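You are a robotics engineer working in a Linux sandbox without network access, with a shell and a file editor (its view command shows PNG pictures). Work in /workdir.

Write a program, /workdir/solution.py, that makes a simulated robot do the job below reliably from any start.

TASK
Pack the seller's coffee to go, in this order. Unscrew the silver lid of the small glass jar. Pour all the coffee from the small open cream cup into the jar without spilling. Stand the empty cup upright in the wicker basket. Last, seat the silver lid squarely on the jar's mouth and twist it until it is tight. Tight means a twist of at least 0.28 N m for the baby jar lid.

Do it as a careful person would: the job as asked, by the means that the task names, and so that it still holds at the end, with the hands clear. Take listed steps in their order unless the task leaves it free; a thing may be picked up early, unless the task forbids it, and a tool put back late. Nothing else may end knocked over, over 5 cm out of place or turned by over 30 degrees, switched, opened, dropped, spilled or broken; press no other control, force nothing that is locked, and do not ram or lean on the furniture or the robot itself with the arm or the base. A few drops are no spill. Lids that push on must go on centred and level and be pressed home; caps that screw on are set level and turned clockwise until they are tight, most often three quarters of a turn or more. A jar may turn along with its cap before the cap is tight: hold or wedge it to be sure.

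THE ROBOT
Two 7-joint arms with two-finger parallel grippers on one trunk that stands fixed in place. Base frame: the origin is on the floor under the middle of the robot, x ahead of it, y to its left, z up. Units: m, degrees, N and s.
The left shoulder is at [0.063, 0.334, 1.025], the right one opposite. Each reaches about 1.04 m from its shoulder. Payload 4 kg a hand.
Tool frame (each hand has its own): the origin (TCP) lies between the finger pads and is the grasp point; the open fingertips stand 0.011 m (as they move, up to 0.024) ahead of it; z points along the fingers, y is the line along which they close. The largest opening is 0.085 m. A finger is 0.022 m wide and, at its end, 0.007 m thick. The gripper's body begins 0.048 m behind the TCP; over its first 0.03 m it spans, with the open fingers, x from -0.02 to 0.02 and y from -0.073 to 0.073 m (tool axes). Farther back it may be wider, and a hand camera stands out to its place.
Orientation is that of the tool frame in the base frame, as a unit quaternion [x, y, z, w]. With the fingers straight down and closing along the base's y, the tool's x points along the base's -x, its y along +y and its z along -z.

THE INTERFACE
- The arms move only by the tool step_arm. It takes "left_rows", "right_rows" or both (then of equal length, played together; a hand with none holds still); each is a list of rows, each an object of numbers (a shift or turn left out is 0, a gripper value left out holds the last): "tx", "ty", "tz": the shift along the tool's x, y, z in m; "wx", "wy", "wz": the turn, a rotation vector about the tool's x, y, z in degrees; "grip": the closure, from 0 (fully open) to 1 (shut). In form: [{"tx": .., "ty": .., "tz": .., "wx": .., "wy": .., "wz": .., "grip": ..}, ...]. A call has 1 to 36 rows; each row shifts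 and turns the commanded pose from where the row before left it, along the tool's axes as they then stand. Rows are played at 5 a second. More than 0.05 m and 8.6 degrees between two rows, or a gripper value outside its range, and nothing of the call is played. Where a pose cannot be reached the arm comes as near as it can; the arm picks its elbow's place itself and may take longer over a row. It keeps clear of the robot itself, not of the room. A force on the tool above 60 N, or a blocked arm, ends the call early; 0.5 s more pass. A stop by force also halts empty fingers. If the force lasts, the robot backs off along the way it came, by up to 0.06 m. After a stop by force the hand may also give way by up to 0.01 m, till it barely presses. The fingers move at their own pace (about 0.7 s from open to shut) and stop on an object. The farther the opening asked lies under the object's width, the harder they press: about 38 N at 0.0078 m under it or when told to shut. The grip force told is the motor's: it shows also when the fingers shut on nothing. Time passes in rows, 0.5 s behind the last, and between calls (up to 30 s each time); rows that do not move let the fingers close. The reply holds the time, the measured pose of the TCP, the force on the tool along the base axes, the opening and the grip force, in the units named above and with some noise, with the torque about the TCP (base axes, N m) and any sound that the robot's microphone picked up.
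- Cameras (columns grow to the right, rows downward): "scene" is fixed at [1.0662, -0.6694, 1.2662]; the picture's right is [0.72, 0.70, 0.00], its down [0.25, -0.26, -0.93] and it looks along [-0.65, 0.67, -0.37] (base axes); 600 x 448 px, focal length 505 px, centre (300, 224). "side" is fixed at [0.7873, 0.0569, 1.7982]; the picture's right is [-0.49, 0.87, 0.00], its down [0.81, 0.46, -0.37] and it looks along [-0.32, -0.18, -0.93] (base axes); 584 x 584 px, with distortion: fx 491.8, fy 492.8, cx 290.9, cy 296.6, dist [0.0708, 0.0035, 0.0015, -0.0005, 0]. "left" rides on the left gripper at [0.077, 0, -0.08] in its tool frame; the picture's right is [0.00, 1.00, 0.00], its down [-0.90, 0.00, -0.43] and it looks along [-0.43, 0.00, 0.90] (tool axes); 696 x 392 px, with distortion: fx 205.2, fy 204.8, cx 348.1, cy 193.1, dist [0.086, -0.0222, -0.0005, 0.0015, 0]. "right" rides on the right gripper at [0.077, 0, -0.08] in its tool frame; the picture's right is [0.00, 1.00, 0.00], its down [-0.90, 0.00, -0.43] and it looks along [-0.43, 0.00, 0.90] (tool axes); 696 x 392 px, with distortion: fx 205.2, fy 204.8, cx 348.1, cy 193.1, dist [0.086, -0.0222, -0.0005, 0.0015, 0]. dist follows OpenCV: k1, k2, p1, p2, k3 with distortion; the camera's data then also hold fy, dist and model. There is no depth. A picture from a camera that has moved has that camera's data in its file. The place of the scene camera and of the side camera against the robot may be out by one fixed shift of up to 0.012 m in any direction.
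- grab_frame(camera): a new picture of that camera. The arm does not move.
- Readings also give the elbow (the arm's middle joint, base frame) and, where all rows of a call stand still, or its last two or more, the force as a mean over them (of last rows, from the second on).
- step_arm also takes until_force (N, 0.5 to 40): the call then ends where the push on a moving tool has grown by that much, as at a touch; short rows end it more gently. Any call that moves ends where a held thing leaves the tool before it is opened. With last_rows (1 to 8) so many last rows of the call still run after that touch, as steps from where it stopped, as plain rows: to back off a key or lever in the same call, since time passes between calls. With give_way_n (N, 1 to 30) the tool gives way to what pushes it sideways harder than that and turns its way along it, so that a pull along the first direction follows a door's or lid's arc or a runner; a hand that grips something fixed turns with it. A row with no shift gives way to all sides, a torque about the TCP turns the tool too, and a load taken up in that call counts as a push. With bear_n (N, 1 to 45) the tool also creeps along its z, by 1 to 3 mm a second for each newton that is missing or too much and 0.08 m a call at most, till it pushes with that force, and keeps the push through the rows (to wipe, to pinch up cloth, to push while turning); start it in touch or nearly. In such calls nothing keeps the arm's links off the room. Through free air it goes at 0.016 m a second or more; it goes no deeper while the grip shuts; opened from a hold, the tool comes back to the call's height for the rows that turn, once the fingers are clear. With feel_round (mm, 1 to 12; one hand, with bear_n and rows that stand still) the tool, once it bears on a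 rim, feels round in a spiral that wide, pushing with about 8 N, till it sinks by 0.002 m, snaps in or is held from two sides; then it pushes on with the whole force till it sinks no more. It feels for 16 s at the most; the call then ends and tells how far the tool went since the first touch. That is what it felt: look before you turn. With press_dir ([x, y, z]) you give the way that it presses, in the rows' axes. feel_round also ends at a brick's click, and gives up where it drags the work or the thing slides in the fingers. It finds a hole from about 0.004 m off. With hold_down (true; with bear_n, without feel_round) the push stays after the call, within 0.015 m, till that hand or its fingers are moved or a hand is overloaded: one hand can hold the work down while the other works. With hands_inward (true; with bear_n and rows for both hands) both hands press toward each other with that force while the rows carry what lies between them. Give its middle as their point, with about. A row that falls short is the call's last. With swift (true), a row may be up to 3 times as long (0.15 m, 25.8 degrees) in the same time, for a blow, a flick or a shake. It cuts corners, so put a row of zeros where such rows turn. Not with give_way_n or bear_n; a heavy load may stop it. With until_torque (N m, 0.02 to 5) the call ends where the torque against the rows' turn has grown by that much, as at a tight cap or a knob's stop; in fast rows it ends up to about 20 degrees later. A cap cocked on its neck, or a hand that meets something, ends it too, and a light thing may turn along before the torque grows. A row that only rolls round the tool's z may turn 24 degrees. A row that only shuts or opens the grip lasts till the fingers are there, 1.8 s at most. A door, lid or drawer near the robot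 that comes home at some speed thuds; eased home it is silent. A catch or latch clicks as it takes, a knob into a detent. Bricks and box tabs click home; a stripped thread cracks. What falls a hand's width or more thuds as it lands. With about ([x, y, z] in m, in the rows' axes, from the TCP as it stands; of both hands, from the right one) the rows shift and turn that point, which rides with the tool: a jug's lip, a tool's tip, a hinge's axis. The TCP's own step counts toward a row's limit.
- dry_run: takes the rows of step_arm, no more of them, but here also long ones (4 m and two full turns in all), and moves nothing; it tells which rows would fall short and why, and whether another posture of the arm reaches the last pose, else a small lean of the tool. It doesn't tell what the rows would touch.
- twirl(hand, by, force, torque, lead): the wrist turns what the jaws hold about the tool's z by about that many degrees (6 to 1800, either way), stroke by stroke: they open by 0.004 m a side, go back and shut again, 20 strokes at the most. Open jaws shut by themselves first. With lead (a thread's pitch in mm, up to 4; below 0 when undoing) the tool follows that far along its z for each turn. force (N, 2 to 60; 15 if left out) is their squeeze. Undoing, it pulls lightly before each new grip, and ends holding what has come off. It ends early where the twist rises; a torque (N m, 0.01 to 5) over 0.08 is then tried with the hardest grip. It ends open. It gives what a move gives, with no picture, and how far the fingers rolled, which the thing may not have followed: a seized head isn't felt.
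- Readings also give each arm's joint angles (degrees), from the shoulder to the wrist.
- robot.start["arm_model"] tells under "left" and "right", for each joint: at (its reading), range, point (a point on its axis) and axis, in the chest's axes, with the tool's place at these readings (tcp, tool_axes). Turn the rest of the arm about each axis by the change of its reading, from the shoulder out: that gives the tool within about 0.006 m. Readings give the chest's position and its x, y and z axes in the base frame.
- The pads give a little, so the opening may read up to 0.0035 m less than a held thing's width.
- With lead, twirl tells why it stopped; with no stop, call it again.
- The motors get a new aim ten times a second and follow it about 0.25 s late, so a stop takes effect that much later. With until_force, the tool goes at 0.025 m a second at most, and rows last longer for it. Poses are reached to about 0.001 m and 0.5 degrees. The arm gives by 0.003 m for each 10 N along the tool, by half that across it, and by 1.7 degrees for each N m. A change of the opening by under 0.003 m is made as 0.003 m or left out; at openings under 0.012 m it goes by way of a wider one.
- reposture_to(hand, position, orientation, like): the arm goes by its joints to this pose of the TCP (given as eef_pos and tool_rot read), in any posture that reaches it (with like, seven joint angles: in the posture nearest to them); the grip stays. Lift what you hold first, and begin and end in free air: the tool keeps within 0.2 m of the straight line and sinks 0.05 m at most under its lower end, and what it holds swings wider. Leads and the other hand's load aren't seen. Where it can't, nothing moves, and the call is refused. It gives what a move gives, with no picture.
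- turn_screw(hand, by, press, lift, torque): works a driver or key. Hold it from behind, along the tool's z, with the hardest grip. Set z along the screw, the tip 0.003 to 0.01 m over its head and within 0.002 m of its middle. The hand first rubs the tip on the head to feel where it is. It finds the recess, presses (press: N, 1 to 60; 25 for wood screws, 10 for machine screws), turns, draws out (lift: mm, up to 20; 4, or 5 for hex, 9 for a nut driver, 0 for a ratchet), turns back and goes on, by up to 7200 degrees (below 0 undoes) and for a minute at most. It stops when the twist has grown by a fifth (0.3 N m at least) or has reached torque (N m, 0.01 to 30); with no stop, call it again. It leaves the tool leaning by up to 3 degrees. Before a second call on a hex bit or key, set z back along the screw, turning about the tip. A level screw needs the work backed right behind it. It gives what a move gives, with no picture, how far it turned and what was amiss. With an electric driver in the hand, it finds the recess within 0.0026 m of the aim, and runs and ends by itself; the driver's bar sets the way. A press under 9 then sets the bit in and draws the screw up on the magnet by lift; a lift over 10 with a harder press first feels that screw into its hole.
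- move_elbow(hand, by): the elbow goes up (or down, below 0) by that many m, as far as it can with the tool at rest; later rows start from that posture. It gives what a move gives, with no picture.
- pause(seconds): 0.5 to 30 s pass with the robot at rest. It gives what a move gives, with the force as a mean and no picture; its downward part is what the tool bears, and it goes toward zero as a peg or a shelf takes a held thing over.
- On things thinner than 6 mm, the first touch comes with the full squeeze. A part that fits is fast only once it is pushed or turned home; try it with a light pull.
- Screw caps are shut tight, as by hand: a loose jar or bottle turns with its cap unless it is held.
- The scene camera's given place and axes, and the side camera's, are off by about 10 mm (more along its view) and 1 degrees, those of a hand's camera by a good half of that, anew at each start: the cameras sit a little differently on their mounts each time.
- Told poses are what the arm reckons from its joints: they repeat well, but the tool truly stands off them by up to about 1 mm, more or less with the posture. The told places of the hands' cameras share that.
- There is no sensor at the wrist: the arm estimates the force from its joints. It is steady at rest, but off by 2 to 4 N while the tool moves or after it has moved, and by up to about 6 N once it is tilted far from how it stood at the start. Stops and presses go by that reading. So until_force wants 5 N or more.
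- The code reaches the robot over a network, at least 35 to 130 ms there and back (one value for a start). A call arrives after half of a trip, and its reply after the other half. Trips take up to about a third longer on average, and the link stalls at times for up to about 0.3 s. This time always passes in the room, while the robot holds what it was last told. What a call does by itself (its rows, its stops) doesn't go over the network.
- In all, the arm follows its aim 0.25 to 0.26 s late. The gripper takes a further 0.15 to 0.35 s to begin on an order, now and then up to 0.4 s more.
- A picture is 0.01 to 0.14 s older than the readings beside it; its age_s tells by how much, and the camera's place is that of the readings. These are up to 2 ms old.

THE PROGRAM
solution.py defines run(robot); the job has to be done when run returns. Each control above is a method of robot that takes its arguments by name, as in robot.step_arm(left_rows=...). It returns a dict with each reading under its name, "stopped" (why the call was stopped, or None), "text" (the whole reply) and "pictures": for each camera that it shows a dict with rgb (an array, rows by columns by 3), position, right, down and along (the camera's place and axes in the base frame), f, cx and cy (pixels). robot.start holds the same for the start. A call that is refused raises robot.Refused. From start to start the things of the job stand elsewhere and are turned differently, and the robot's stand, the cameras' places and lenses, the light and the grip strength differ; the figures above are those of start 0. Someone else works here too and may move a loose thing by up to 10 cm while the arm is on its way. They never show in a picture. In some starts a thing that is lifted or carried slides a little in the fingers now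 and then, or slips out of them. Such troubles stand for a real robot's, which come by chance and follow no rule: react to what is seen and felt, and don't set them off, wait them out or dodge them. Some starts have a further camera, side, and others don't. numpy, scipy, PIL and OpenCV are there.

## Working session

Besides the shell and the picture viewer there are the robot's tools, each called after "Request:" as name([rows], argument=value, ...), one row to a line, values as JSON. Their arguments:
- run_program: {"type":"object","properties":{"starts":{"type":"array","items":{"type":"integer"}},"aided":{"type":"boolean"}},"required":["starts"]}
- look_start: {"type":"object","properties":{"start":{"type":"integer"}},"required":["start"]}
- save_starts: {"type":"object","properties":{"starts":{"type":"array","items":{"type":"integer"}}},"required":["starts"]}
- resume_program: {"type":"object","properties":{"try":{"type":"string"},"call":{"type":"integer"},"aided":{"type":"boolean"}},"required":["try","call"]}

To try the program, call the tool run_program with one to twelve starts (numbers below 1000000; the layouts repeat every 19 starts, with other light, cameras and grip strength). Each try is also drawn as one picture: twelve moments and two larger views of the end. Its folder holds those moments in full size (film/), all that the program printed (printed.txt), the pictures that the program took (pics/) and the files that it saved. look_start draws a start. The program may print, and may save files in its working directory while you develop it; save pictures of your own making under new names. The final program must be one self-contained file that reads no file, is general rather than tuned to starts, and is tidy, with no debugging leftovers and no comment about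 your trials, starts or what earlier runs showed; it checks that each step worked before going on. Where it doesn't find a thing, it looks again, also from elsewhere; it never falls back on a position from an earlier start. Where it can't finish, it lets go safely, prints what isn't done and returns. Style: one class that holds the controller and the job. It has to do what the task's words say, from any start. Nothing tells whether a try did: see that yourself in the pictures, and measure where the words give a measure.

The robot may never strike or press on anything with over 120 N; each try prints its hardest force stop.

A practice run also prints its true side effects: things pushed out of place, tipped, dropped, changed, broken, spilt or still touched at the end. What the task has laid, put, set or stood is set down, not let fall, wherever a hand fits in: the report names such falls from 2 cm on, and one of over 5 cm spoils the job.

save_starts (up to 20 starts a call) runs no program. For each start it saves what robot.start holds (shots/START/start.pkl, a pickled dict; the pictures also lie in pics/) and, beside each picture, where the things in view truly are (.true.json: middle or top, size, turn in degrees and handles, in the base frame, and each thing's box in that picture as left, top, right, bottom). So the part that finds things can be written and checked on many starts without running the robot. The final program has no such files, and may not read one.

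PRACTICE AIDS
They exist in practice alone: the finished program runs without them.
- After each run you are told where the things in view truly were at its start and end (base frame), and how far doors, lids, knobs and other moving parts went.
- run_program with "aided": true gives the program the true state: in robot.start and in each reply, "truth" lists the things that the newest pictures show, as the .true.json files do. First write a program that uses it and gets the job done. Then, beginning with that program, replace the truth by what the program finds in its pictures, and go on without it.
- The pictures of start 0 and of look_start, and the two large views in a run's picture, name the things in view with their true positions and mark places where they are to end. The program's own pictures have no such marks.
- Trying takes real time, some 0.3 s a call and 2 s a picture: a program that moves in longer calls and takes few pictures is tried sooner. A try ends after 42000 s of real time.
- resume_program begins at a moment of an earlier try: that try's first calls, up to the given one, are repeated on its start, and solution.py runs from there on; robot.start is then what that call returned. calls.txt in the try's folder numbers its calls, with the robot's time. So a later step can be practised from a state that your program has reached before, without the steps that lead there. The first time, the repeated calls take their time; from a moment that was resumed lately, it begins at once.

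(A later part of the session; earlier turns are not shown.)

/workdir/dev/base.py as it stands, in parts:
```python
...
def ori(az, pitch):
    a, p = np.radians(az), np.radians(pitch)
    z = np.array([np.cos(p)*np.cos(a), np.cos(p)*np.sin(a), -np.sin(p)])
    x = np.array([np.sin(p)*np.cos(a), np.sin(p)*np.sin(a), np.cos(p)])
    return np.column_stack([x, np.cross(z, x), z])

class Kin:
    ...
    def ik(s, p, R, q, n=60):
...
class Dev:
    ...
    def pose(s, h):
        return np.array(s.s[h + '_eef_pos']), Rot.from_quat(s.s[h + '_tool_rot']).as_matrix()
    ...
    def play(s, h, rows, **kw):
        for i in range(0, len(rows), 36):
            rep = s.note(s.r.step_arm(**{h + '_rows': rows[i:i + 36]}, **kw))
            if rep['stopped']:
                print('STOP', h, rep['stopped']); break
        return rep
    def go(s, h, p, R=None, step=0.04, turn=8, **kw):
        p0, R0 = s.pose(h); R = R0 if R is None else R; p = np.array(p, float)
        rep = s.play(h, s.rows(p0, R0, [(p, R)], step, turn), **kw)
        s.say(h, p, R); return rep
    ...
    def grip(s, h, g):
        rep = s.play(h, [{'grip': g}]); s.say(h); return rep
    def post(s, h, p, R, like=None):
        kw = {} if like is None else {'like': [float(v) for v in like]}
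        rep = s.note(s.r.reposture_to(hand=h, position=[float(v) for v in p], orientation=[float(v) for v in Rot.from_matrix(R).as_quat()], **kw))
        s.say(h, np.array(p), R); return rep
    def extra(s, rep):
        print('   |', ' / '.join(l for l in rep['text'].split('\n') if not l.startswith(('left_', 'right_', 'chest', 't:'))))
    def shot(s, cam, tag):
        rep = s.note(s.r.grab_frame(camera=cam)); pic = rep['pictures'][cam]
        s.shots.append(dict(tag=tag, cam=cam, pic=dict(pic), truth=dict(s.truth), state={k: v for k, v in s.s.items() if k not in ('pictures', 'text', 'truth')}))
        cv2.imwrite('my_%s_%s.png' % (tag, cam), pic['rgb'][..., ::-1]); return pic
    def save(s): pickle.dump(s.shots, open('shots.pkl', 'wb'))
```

```bash
cd /workdir; r=$(ls -d runs/* | tail -1); grep -v "| right joints allow[^/]*$" $r/printed.txt | cut -c1-230 | head -24
```

```text
STOP right stopped in row 24 (right hand): the force on the tool changed by as much as was asked; the commanded pose now lies on the row's line, as far along as the tool got
(0, 0) tcp [ 0.6301 -0.1501  0.8708] Fz 1.4 Tz 0.26 LTz 0.01 jar [0.63, -0.15, 0.831] -180.0 lid [0.63, -0.15, 0.861] 142.0 0
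 up tcp [ 0.6306 -0.1502  0.886 ] Fz -0.5 Tz 0.04 LTz -0.06 jar [0.63, -0.15, 0.831] -180.0 lid [0.63, -0.15, 0.876] 142.0 0
STOP right stopped in row 14 (right hand): the force on the tool changed by as much as was asked; the commanded pose now lies on the row's line, as far along as the tool got
(0.002, 0) tcp [ 0.6318 -0.15    0.8793] Fz 2.4 Tz 0.08 LTz -0.06 jar [0.63, -0.15, 0.831] -180.0 lid [0.631, -0.15, 0.87] 142.0 0
 up tcp [ 0.6315 -0.1503  0.8947] Fz 0.3 Tz -0.12 LTz -0.06 jar [0.63, -0.15, 0.831] -180.0 lid [0.631, -0.15, 0.885] 142.0 0
STOP right stopped in row 12 (right hand): the force on the tool changed by as much as was asked; the commanded pose now lies on the row's line, as far along as the tool got
(0, 0.0035) tcp [ 0.6302 -0.1462  0.8812] Fz 2.3 Tz 0.11 LTz -0.06 jar [0.63, -0.15, 0.831] -180.0 lid [0.63, -0.146, 0.871] 142.0 0
   | right joints allow a turn about the tool's z of: [220.0, -180.0] / the right tool went since the first touch: [0.0015, -0.0022, -0.0085] / stopped in row 4 (right hand): it sank and bears again, or is held from two sides; the
feel tcp [ 0.6322 -0.1488  0.8708] Fz 1.4 Tz 0.04 LTz -0.21 jar [0.631, -0.149, 0.831] -179.0 lid [0.632, -0.149, 0.861] 142.0 1
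 up tcp [ 0.6322 -0.148   0.8853] Fz -0.3 Tz -0.07 LTz 0.12 jar [0.632, -0.148, 0.831] -179.0 lid [0.632, -0.148, 0.876] 142.0 0
STOP right stopped in row 14 (right hand): the force on the tool changed by as much as was asked; the commanded pose now lies on the row's line, as far along as the tool got
(-0.005, 0) tcp [ 0.6261 -0.1504  0.8795] Fz 3.1 Tz 0.15 LTz 0.12 jar [0.632, -0.148, 0.831] -179.0 lid [0.625, -0.151, 0.87] 142.0 0
 up tcp [ 0.6251 -0.1501  0.8945] Fz 0.2 Tz -0.01 LTz 0.13 jar [0.632, -0.148, 0.831] -179.0 lid [0.625, -0.15, 0.885] 142.0 0
STOP right stopped in row 16 (right hand): the force on the tool changed by as much as was asked; the commanded pose now lies on the row's line, as far along as the tool got
seat tcp [ 0.6301 -0.15    0.8793] Fz 0.8 Tz 0.05 LTz 0.18 jar [0.632, -0.148, 0.831] -179.0 lid [0.63, -0.15, 0.87] 142.0 1
turn tcp [ 0.631  -0.149   0.8704] Fz 5.4 Tz 0.17 LTz -0.27 jar [0.63, -0.15, 0.831] -179.0 lid [0.63, -0.15, 0.861] 62.0 0
turn tcp [ 0.6289 -0.1472  0.8664] Fz 6.8 Tz 0.08 LTz -0.11 jar [0.632, -0.151, 0.831] -179.0 lid [0.632, -0.151, 0.86] -18.0 0
turn tcp [ 0.6274 -0.1505  0.862 ] Fz 2.7 Tz 0.03 LTz 0.16 jar [0.632, -0.151, 0.831] -179.0 lid [0.632, -0.151, 0.86] -51.0 0
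   | right joints allow a turn about the tool's z of: [190.0, -220.0] / stopped in row 10 (right hand): the torque grew by the amount asked; the commanded pose is now the measured one
more tcp [ 0.6274 -0.1503  0.862 ] Fz 1.3 Tz 0.19 LTz -0.07 jar [0.632, -0.15, 0.831] -180.0 lid [0.632, -0.15, 0.859] -52.0 0
more tcp [ 0.6275 -0.1505  0.862 ] Fz 1.2 Tz 0.24 LTz -0.11 jar [0.633, -0.151, 0.831] -180.0 lid [0.633, -0.151, 0.859] -53.0 0
more tcp [ 0.6275 -0.1507  0.862 ] Fz 1.3 Tz 0.37 LTz -0.22 jar [0.632, -0.151, 0.831] 180.0 lid [0.633, -0.151, 0.859] -53.0 0
more tcp [ 0.6275 -0.1507  0.862 ] Fz 1.9 Tz 0.42 LTz -0.3 jar [0.632, -0.151, 0.831] 180.0 lid [0.633, -0.151, 0.859] -54.0 0
```

```bash
cd /workdir; cat > dev/e7.py <<'E'
def run(robot):
    d = Dev(robot)
    d.shot('left', 'a')
    def T(tag=''):
        a, b = d.truth['baby jar'], d.truth['baby jar lid']; p, R = d.pose('right')
        print(tag, 'tcp', p, 'yaw %.1f' % np.degrees(np.arctan2(R[1, 0], R[0, 0])), 'Fz', d.s['right_contact_force'][2], 'Tz', d.s['right_ft_torque'][2], 'LTz', d.s['left_ft_torque'][2], 'jar', a['centre'], a['yaw'], 'lid', b['centre'], b['yaw'], b['tilt'])
    d.say = lambda *a: None
    c = np.array([0.63, -0.15])
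    d.go('right', [*c, 0.89], ori(40, 90), step=0.01); T()
    d.go('right', [*c, 0.869], step=0.001, until_force=5); T('seat')
    d.shot('left', 'seat')
    z = d.pose('right')[0][2]
    for k in range(7):
        rep = d.play('right', [{'wz': 2.5, 'tz': 0.00003}] * 32, until_torque=0.25); T('turn'); z -= 0.0009
        if rep['stopped']: break
        d.grip('right', 0.16)
        d.go('right', [*c, z], ori(40, 90)); d.grip('right', 1); T('regrip')
    for k in range(14):
        rep = d.play('right', [{'wz': 1.5}, {}, {}]); T('more')
        if 'sound' in rep['text'] or 'hear' in rep['text']: d.extra(rep)
    d.grip('right', 0); T('open')
    d.shot('left', 'b')
    d.save()
E
cat dev/base.py dev/e7.py > solution.py
```

```text
(no output)
```

Request:
resume_program(try="004_start0", call=37, aided=true)

```text
start 0: the program ran to its end; ended at 140 s after 29 calls; force stops 0; side effects: jar is still touched; picture: runs/008_start0/film.png
truly, at the start (base frame, m): baby jar middle [0.63, -0.15, 0.831], turned 180.0 degrees; snack cup middle [0.696, -0.38, 0.826], turned 164.0 degrees; wicker basket top [0.549, 0.137, 0.807], turned -104.0 degrees; wicker basket middle [0.549, 0.137, 0.841], turned -104.0 degrees; baby jar lid middle [0.63, -0.15, 0.858], turned 180.0 degrees
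truly, at the end (base frame, m): baby jar middle [0.63, -0.151, 0.831], turned -180.0 degrees; snack cup middle [0.696, -0.38, 0.826], turned 164.0 degrees; wicker basket top [0.549, 0.137, 0.807], turned -104.0 degrees; baby jar lid middle [0.63, -0.151, 0.858], turned -100.0 degrees; pepper-labeled shaker flap middle [0.766, -0.178, 0.865], turned to -0.0 degrees (shut 0.0, open 120.0); kitchen scale tare button middle [0.764, -0.07, 0.819], slid to -0.0 (shut 0.0, open 0.002); pepper-labeled shaker middle [0.79, -0.18, 0.83], turned 175.0 degrees; pepper-labeled shaker top middle [0.79, -0.18, 0.858], turned 175.0 degrees; salt-labeled shaker flap middle [0.77, -0.267, 0.865], turned to -0.0 degrees (shut 0.0, open 120.0); salt-labeled shaker middle [0.79, -0.265, 0.83], turned -176.0 degrees; salt-labeled shaker top middle [0.79, -0.265, 0.858], turned -176.0 degrees; scale power switch middle [0.764, 0.052, 0.822], slid to 0.0 (shut 0.0, open 0.008); kitchen scale middle [0.85, -0.015, 0.809], turned -90.0 degrees; wicker basket middle [0.549, 0.137, 0.841], turned -104.0 degrees; serving bowl middle [0.81, -0.415, 0.83], turned 180.0 degrees; coin middle [0.76, 0.15, 0.801], turned 180.0 degrees
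truly, parts that move: pepper-labeled shaker flap turns from 0 (shut) to 120 (open) degrees: -0 at the start, -0 to -0 on the way, -0 at the end; kitchen scale tare button slides from 0 (shut) to 2 (open) mm: -0 at the start, -0 to -0 on the way, -0 at the end; salt-labeled shaker flap turns from 0 (shut) to 120 (open) degrees: -0 at the start, -0 to -0 on the way, -0 at the end; scale power switch slides from 0 (shut) to 8 (open) mm: 0 at the start, 0 to 0 on the way, 0 at the end
15, 0.832] -180.0 lid [0.63, -0.15, 0.86] -19.0 0
regrip tcp [ 0.6299 -0.1506  0.8715] yaw 39.9 Fz 0.9 Tz -0.05 LTz 0.01 jar [0.63, -0.15, 0.831] -180.0 lid [0.63, -0.15, 0.859] -19.0 0
STOP right stopped in row 25 (right hand): the torque grew by the amount asked; the commanded pose is now the measured one
turn tcp [ 0.6297 -0.15    0.8708] yaw -20.4 Fz 2.6 Tz 0.03 LTz -0.17 jar [0.63, -0.151, 0.831] -180.0 lid [0.63, -0.151, 0.859] -79.0 0
more tcp [ 0.6298 -0.1501  0.8708] yaw -21.9 Fz 2.5 Tz 0.13 LTz -0.26 jar [0.63, -0.151, 0.831] -180.0 lid [0.63, -0.151, 0.859] -81.0 0
more tcp [ 0.6297 -0.1501  0.8708] yaw -23.4 Fz -0.5 Tz 0.05 LTz -0.26 jar [0.63, -0.151, 0.831] -180.0 lid [0.63, -0.151, 0.859] -82.0 0
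more tcp [ 0.6297 -0.1501  0.8708] yaw -24.8 Fz -0.4 Tz 0.1 LTz -0.24 jar [0.63, -0.151, 0.831] -180.0 lid [0.63, -0.151, 0.859] -84.0 0
more tcp [ 0.6297 -0.15    0.8707] yaw -26.2 Fz 1.6 Tz 0.19 LTz -0.26 jar [0.63, -0.151, 0.831] -180.0 lid [0.63, -0.151, 0.859] -85.0 0
more tcp [ 0.6297 -0.15    0.8707] yaw -27.7 Fz 1.1 Tz 0.15 LTz -0.24 jar [0.63, -0.151, 0.831] -180.0 lid [0.63, -0.151, 0.859] -87.0 0
more tcp [ 0.6297 -0.15    0.8707] yaw -29.1 Fz -0.6 Tz 0.15 LTz -0.24 jar [0.63, -0.151, 0.831] -180.0 lid [0.63, -0.151, 0.859] -88.0 0
more tcp [ 0.6298 -0.1499  0.8706] yaw -30.7 Fz -0.9 Tz 0.08 LTz -0.17 jar [0.63, -0.151, 0.831] -180.0 lid [0.63, -0.151, 0.858] -90.0 0
more tcp [ 0.6298 -0.15    0.8706] yaw -32.2 Fz 0.1 Tz 0.16 LTz -0.2 jar [0.63, -0.151, 0.831] -180.0 lid [0.63, -0.151, 0.858] -91.0 0
more tcp [ 0.6298 -0.15    0.8706] yaw -33.6 Fz 0.6 Tz 0.14 LTz -0.19 jar [0.63, -0.151, 0.831] -180.0 lid [0.63, -0.151, 0.858] -93.0 0
more tcp [ 0.6298 -0.15    0.8706] yaw -35.3 Fz 0.4 Tz 0.17 LTz -0.2 jar [0.63, -0.151, 0.831] -180.0 lid [0.63, -0.151, 0.858] -94.0 0
more tcp [ 0.6298 -0.15    0.8706] yaw -36.7 Fz 0.3 Tz 0.13 LTz -0.19 jar [0.63, -0.151, 0.831] -180.0 lid [0.63, -0.151, 0.858] -96.0 0
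more tcp [ 0.6298 -0.1499  0.8705] yaw -38.2 Fz 1.1 Tz 0.1 LTz -0.2 jar [0.63, -0.151, 0.831] -180.0 lid [0.63, -0.151, 0.858] -97.0 0
more tcp [ 0.6298 -0.1499  0.8705] yaw -39.6 Fz 1.2 Tz 0.11 LTz -0.22 jar [0.63, -0.151, 0.831] -180.0 lid [0.63, -0.151, 0.858] -98.0 0
more tcp [ 0.6298 -0.1499  0.8705] yaw -41.4 Fz 2.6 Tz 0.08 LTz -0.22 jar [0.63, -0.151, 0.831] -180.0 lid [0.63, -0.151, 0.858] -100.0 0
open tcp [ 0.6298 -0.15    0.8705] yaw -41.4 Fz 0.3 Tz 0.05 LTz 0.05 jar [0.63, -0.15, 0.831] -180.0 lid [0.63, -0.151, 0.858] -100.0 0
```

```bash
cd /workdir; r=$(ls -d runs/* | tail -1); cut -c1-190 $r/printed.txt | head -14
```

```text
 tcp [ 0.6301 -0.1509  0.89  ] yaw 39.6 Fz 1.6 Tz 0.1 LTz -0.04 jar [0.63, -0.15, 0.831] -180.0 lid [0.63, -0.151, 0.877] 140.0 0
STOP right stopped in row 22 (right hand): the force on the tool changed by as much as was asked; the commanded pose now lies on the row's line, as far along as the tool got
seat tcp [ 0.6299 -0.1503  0.8735] yaw 39.6 Fz 1.2 Tz 0.17 LTz 0.01 jar [0.63, -0.15, 0.831] -180.0 lid [0.629, -0.15, 0.861] 141.0 1
turn tcp [ 0.63   -0.1499  0.8731] yaw -40.2 Fz -2.5 Tz 0.03 LTz -0.3 jar [0.63, -0.151, 0.832] -180.0 lid [0.63, -0.151, 0.861] 61.0 1
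regrip tcp [ 0.6299 -0.1504  0.8724] yaw 40.1 Fz 2.5 Tz 0.03 LTz 0.01 jar [0.63, -0.15, 0.831] -180.0 lid [0.63, -0.15, 0.86] 61.0 1
turn tcp [ 0.6304 -0.1495  0.8719] yaw -39.8 Fz -1.4 Tz 0.06 LTz 0.1 jar [0.63, -0.15, 0.832] -180.0 lid [0.63, -0.15, 0.86] -19.0 0
regrip tcp [ 0.6299 -0.1506  0.8715] yaw 39.9 Fz 0.9 Tz -0.05 LTz 0.01 jar [0.63, -0.15, 0.831] -180.0 lid [0.63, -0.15, 0.859] -19.0 0
STOP right stopped in row 25 (right hand): the torque grew by the amount asked; the commanded pose is now the measured one
turn tcp [ 0.6297 -0.15    0.8708] yaw -20.4 Fz 2.6 Tz 0.03 LTz -0.17 jar [0.63, -0.151, 0.831] -180.0 lid [0.63, -0.151, 0.859] -79.0 0
more tcp [ 0.6298 -0.1501  0.8708] yaw -21.9 Fz 2.5 Tz 0.13 LTz -0.26 jar [0.63, -0.151, 0.831] -180.0 lid [0.63, -0.151, 0.859] -81.0 0
more tcp [ 0.6297 -0.1501  0.8708] yaw -23.4 Fz -0.5 Tz 0.05 LTz -0.26 jar [0.63, -0.151, 0.831] -180.0 lid [0.63, -0.151, 0.859] -82.0 0
more tcp [ 0.6297 -0.1501  0.8708] yaw -24.8 Fz -0.4 Tz 0.1 LTz -0.24 jar [0.63, -0.151, 0.831] -180.0 lid [0.63, -0.151, 0.859] -84.0 0
more tcp [ 0.6297 -0.15    0.8707] yaw -26.2 Fz 1.6 Tz 0.19 LTz -0.26 jar [0.63, -0.151, 0.831] -180.0 lid [0.63, -0.151, 0.859] -85.0 0
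more tcp [ 0.6297 -0.15    0.8707] yaw -27.7 Fz 1.1 Tz 0.15 LTz -0.24 jar [0.63, -0.151, 0.831] -180.0 lid [0.63, -0.151, 0.859] -87.0 0
```

```bash
cd /workdir; tail -4 runs/008_start0/calls.txt; cat > dev/e8.py <<'E'
def run(robot):
    d = Dev(robot)
    def T(tag=''):
        a, b = d.truth['baby jar'], d.truth['baby jar lid']; p, R = d.pose('right')
        print(tag, p[2], 'yaw %.1f' % np.degrees(np.arctan2(R[1, 0], R[0, 0])), 'Tz', d.s['right_ft_torque'][2], 'LTz', d.s['left_ft_torque'][2], 'jar', a['yaw'], 'lid', b['centre'][2], b['yaw'])
    d.say = lambda *a: None
    c = np.array([0.63, -0.15])
    d.go('right', [*c, 0.8705], ori(40, 90)); T('open'); d.grip('right', 1); T('regrip')
    for k in range(24):
        rep = d.play('right', [{'wz': 3}, {}, {}]); T('more')
        if len([l for l in rep['text'].split('\n') if not l.startswith(('left_', 'right', 'chest', 't:'))]): d.extra(rep)
    d.grip('right', 0); T('open')
E
cat dev/base.py dev/e8.py > solution.py
```

```text
63 136.7 s step_arm
64 137.9 s step_arm
65 139.3 s step_arm
66 139.5 s grab_frame
```

Request:
resume_program(try="008_start0", call=66, aided=true)

```text
start 0: the program ran to its end; ended at 176 s after 27 calls; force stops 0; side effects: jar is still touched; picture: runs/009_start0/film.png
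truly, at the start (base frame, m): baby jar middle [0.63, -0.15, 0.831], turned 180.0 degrees; snack cup middle [0.696, -0.38, 0.826], turned 164.0 degrees; wicker basket top [0.549, 0.137, 0.807], turned -104.0 degrees; wicker basket middle [0.549, 0.137, 0.841], turned -104.0 degrees; baby jar lid middle [0.63, -0.15, 0.858], turned 180.0 degrees
truly, at the end (base frame, m): baby jar middle [0.626, -0.15, 0.831], turned 164.0 degrees; snack cup middle [0.696, -0.38, 0.826], turned 164.0 degrees; wicker basket top [0.549, 0.137, 0.807], turned -104.0 degrees; baby jar lid middle [0.626, -0.15, 0.858], turned -146.0 degrees; pepper-labeled shaker flap middle [0.766, -0.178, 0.865], turned to -0.0 degrees (shut 0.0, open 120.0); kitchen scale tare button middle [0.764, -0.07, 0.819], slid to -0.0 (shut 0.0, open 0.002); pepper-labeled shaker middle [0.79, -0.18, 0.83], turned 175.0 degrees; pepper-labeled shaker top middle [0.79, -0.18, 0.858], turned 175.0 degrees; salt-labeled shaker flap middle [0.77, -0.267, 0.865], turned to -0.0 degrees (shut 0.0, open 120.0); salt-labeled shaker middle [0.79, -0.265, 0.83], turned -176.0 degrees; salt-labeled shaker top middle [0.79, -0.265, 0.858], turned -176.0 degrees; scale power switch middle [0.764, 0.052, 0.822], slid to 0.0 (shut 0.0, open 0.008); kitchen scale middle [0.85, -0.015, 0.809], turned -90.0 degrees; wicker basket middle [0.549, 0.137, 0.841], turned -104.0 degrees; serving bowl middle [0.81, -0.415, 0.83], turned 180.0 degrees; coin middle [0.76, 0.15, 0.801], turned 180.0 degrees
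truly, parts that move: pepper-labeled shaker flap turns from 0 (shut) to 120 (open) degrees: -0 at the start, -0 to -0 on the way, -0 at the end; kitchen scale tare button slides from 0 (shut) to 2 (open) mm: -0 at the start, -0 to -0 on the way, -0 at the end; salt-labeled shaker flap turns from 0 (shut) to 120 (open) degrees: -0 at the start, -0 to -0 on the way, -0 at the end; scale power switch slides from 0 (shut) to 8 (open) mm: 0 at the start, 0 to 0 on the way, 0 at the end
open 0.871 yaw 40.0 Tz 0.01 LTz 0.03 jar -180.0 lid 0.858 -100.0
regrip 0.8717 yaw 39.9 Tz 0.04 LTz 0.13 jar -180.0 lid 0.858 -100.0
more 0.8717 yaw 37.6 Tz -0.01 LTz 0.1 jar -180.0 lid 0.858 -102.0
more 0.8716 yaw 34.6 Tz 0.04 LTz 0.09 jar -180.0 lid 0.858 -105.0
more 0.8716 yaw 31.4 Tz 0.14 LTz -0.05 jar 180.0 lid 0.858 -109.0
more 0.8716 yaw 28.4 Tz 0.29 LTz -0.33 jar 180.0 lid 0.858 -112.0
more 0.8715 yaw 25.7 Tz 0.42 LTz -0.43 jar 180.0 lid 0.858 -114.0
more 0.8715 yaw 22.7 Tz 0.33 LTz -0.32 jar 180.0 lid 0.858 -117.0
more 0.8713 yaw 19.8 Tz 0.35 LTz -0.38 jar 179.0 lid 0.858 -120.0
more 0.8713 yaw 17.1 Tz 0.51 LTz -0.43 jar 179.0 lid 0.858 -123.0
more 0.8713 yaw 14.2 Tz 0.53 LTz -0.42 jar 179.0 lid 0.858 -126.0
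more 0.8712 yaw 11.2 Tz 0.54 LTz -0.4 jar 179.0 lid 0.858 -129.0
more 0.8712 yaw 8.6 Tz 0.65 LTz -0.57 jar 179.0 lid 0.858 -131.0
more 0.8712 yaw 5.4 Tz 0.83 LTz -0.68 jar 176.0 lid 0.858 -135.0
more 0.8712 yaw 2.3 Tz 0.75 LTz -0.56 jar 173.0 lid 0.858 -138.0
more 0.8712 yaw -1.0 Tz 0.49 LTz -0.3 jar 169.0 lid 0.858 -141.0
more 0.8711 yaw -4.2 Tz 0.33 LTz -0.25 jar 166.0 lid 0.858 -144.0
more 0.8714 yaw -6.4 Tz 0.75 LTz -0.81 jar 164.0 lid 0.858 -146.0
more 0.8715 yaw -10.3 Tz 0.35 LTz -0.45 jar 164.0 lid 0.858 -146.0
more 0.8717 yaw -13.0 Tz 0.57 LTz -0.57 jar 164.0 lid 0.858 -146.0
more 0.8717 yaw -15.3 Tz 0.81 LTz -0.85 jar 164.0 lid 0.858 -147.0
more 0.8717 yaw -18.3 Tz 1.06 LTz -1.1 jar 163.0 lid 0.858 -147.0
more 0.8717 yaw -20.9 Tz 1.22 LTz -1.36 jar 163.0 lid 0.858 -148.0
more 0.8716 yaw -23.7 Tz 1.39 LTz -1.49 jar 162.0 lid 0.858 -148.0
more 0.8716 yaw -26.7 Tz 1.28 LTz -1.36 jar 162.0 lid 0.858 -148.0
more 0.8712 yaw -30.6 Tz 0.77 LTz -0.81 jar 163.0 lid 0.858 -147.0
open 0.8713 yaw -32.2 Tz 0.03 LTz 0.07 jar 164.0 lid 0.858 -146.0
```

```bash
cd /workdir; cat > dev/geo.py <<'E'
exec(open('dev/base.py').read())
def box(x, y, z, s=0.008):
    g = [np.linspace(a, b, max(2, int(np.ceil((b - a) / s)) + 1)) for a, b in (x, y, z)]
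    return np.stack(np.meshgrid(*g), -1).reshape(-1, 3)
def parts(w):
    h = w / 2; P = {}
    m = lambda a: np.vstack([a, a * [1, -1, 1]])
    P['pad'] = m(box((-.011, .011), (h, h + .008), (-.022, .018)))
    P['link'] = m(np.vstack([box((-.014, .014), (h, h + .016), (-.035, -.02)), box((-.014, .014), (h, h + .03), (-.08, -.04))]))
    P['palm'] = box((-.02, .02), (-.04, .04), (-.06, -.048))
    a = np.linspace(0, 2 * np.pi, 24, endpoint=False)
    P['body'] = np.array([[.047 * np.cos(t), .047 * np.sin(t), z] for t in a for z in np.arange(-.31, -.059, .01)])
    P['cam'] = box((.04, .1), (-.016, .016), (-.11, -.07)); P['mod'] = box((.04, .09), (-.047, .047), (-.175, -.13))
    return P
def cyl(P, r, top):
    d = np.hypot(P[:, 0], P[:, 1]) - r; dz = P[:, 2] - top
    return np.where((d < 0) & (dz < 0), np.maximum(d, dz), np.hypot(np.maximum(d, 0), np.maximum(dz, 0))).min()
t = np.linspace(0, 2 * np.pi, 180); n = 4.2
rim = np.stack([.0315 * np.sign(np.cos(t)) * abs(np.cos(t)) ** (2 / n), .0275 * np.sign(np.sin(t)) * abs(np.sin(t)) ** (2 / n), 0 * t], 1)
u = np.array([0, 0, 1.])
for th in (32, 45, 52):
  for be in (45, 35):
    R = ori(0, th); dd = np.array([np.cos(np.radians(be)), np.sin(np.radians(be)), 0])
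    lip = rim[np.argmax(rim @ dd)] + [0.002, 0, .024]
    cup = np.vstack([rim + [0.002, 0, z] for z in np.linspace(-.028, .024, 8)])
    out = []
    for a in (0, 20, 30, 40, 50, 60, 70, 80, 90, 100, 110, 118):
        M = Rot.from_rotvec(np.cross(u, dd) * np.radians(a)).as_matrix()
        h = np.interp(a, [0, 30, 50, 70, 120], [0.06, 0.042, 0.027, 0.02, 0.02])
        p = np.array([0, 0, .862 + h]) - 0.004 * dd - M @ lip
        c = {k: cyl(p + v @ (M @ R).T, .033, .862) for k, v in parts(.054).items()}
        k = min(c, key=c.get); low = min((p + v @ (M @ R).T)[:, 2].min() for v in parts(.054).values())
        out.append('%d:%s%d/c%d/z%d' % (a, k[0], c[k] * 1e3, cyl(p + cup @ M.T, .027, .862) * 1e3, (low - .8) * 1e3))
    print(th, be, ' '.join(out))
E
python3 dev/geo.py
```

```text
32 45 0:p17/c7/z79 20:p9/c0/z71 30:p8/c2/z69 40:p8/c5/z67 50:p7/c6/z65 60:p8/c9/z68 70:p9/c10/z71 80:p12/c16/z74 90:p17/c20/z79 100:p21/c20/z83 110:p25/c20/z76 118:p28/c20/z62
32 35 0:p17/c7/z79 20:p11/c0/z72 30:p12/c2/z71 40:p11/c5/z69 50:p9/c6/z68 60:p11/c9/z72 70:p11/c10/z73 80:p15/c16/z77 90:p19/c20/z81 100:p24/c20/z86 110:p28/c20/z79 118:p31/c20/z65
45 45 0:p15/c7/z77 20:p10/c0/z71 30:p10/c2/z69 40:p9/c5/z67 50:p6/c6/z66 60:p6/c9/z68 70:p7/c10/z69 80:p12/c16/z74 90:p17/c20/z79 100:p22/c20/z75 110:p27/c20/z58 118:l28/c20/z41
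45 35 0:p15/c7/z77 20:p13/c0/z72 30:p13/c2/z71 40:p11/c5/z70 50:p8/c6/z70 60:p9/c9/z71 70:p10/c10/z72 80:p15/c16/z77 90:p20/c20/z82 100:p25/c20/z75 110:p30/c20/z59 118:p33/c20/z46
52 45 0:p15/c7/z77 20:p11/c0/z71 30:p11/c2/z70 40:p8/c5/z68 50:p5/c6/z67 60:p6/c9/z68 70:p8/c10/z69 80:p13/c16/z74 90:p18/c20/z80 100:p24/c20/z66 110:l26/c20/z45 118:l26/c20/z28
52 35 0:p15/c7/z77 20:p14/c0/z72 30:p13/c2/z72 40:p11/c5/z71 50:p7/c6/z69 60:p9/c9/z70 70:p11/c10/z72 80:p16/c16/z77 90:p21/c20/z80 100:p27/c20/z64 110:p31/c20/z49 118:b31/c20/z34
```

```bash
cd /workdir; cat > dev/e9.py <<'E'
def run(robot):
    d = Dev(robot)
    KL, KR = Kin(robot.start, 'left'), Kin(robot.start, 'right')
    say = d.say; d.say = lambda *a: None
    def T(): 
        print({k: (d.truth[k].get('centre') or d.truth[k].get('top'))[:2] for k in ('baby jar', 'snack cup', 'wicker basket_top') if k in d.truth})
    T()
    p = np.array([0.36, 0.58, 1.15]); R = ori(20, 65)
    q, e = KL.ik(p, R, [-30, 10, 0, 90, 0, 50, 0]); d.post('left', p, R, q); say('left')
    for k, (c, az) in enumerate((((0.50, -0.36, 1.22), 0), ((0.60, -0.16, 1.22), 0), ((0.50, 0.12, 1.22), 15))):
        R = ori(az, 64.5); p = np.array(c) - R @ [0.077, 0, -0.08]
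        if k == 0:
            q, e = KR.ik(p, R, [0, 10, 0, 80, 0, 60, 0]); d.post('right', p, R, q)
        else: d.go('right', p, R)
        d.play('right', [{}]); d.shot('right', 's%d' % k)
    say('right')
    jar = np.array(d.truth['baby jar']['centre'])
    for k, (az, z) in enumerate(((70, 0.97), (-70, 0.97), (0, 0.94))):
        d.go('right', [jar[0], jar[1], z], ori(az, 90)); d.play('right', [{}]); d.shot('right', 'j%d' % k)
    say('right')
    cup = np.array(d.truth['snack cup']['centre']); az = (d.truth['snack cup']['yaw'] + 45) % 90 - 45
    d.go('right', [cup[0], cup[1], 0.96], ori(az, 70))
    d.go('right', [cup[0], cup[1], 0.90], ori(az, 52)); d.play('right', [{}]); d.shot('right', 'c'); say('right'); T()
    d.save()
E
cat dev/base.py dev/e9.py > solution.py
```

```text
(no output)
```

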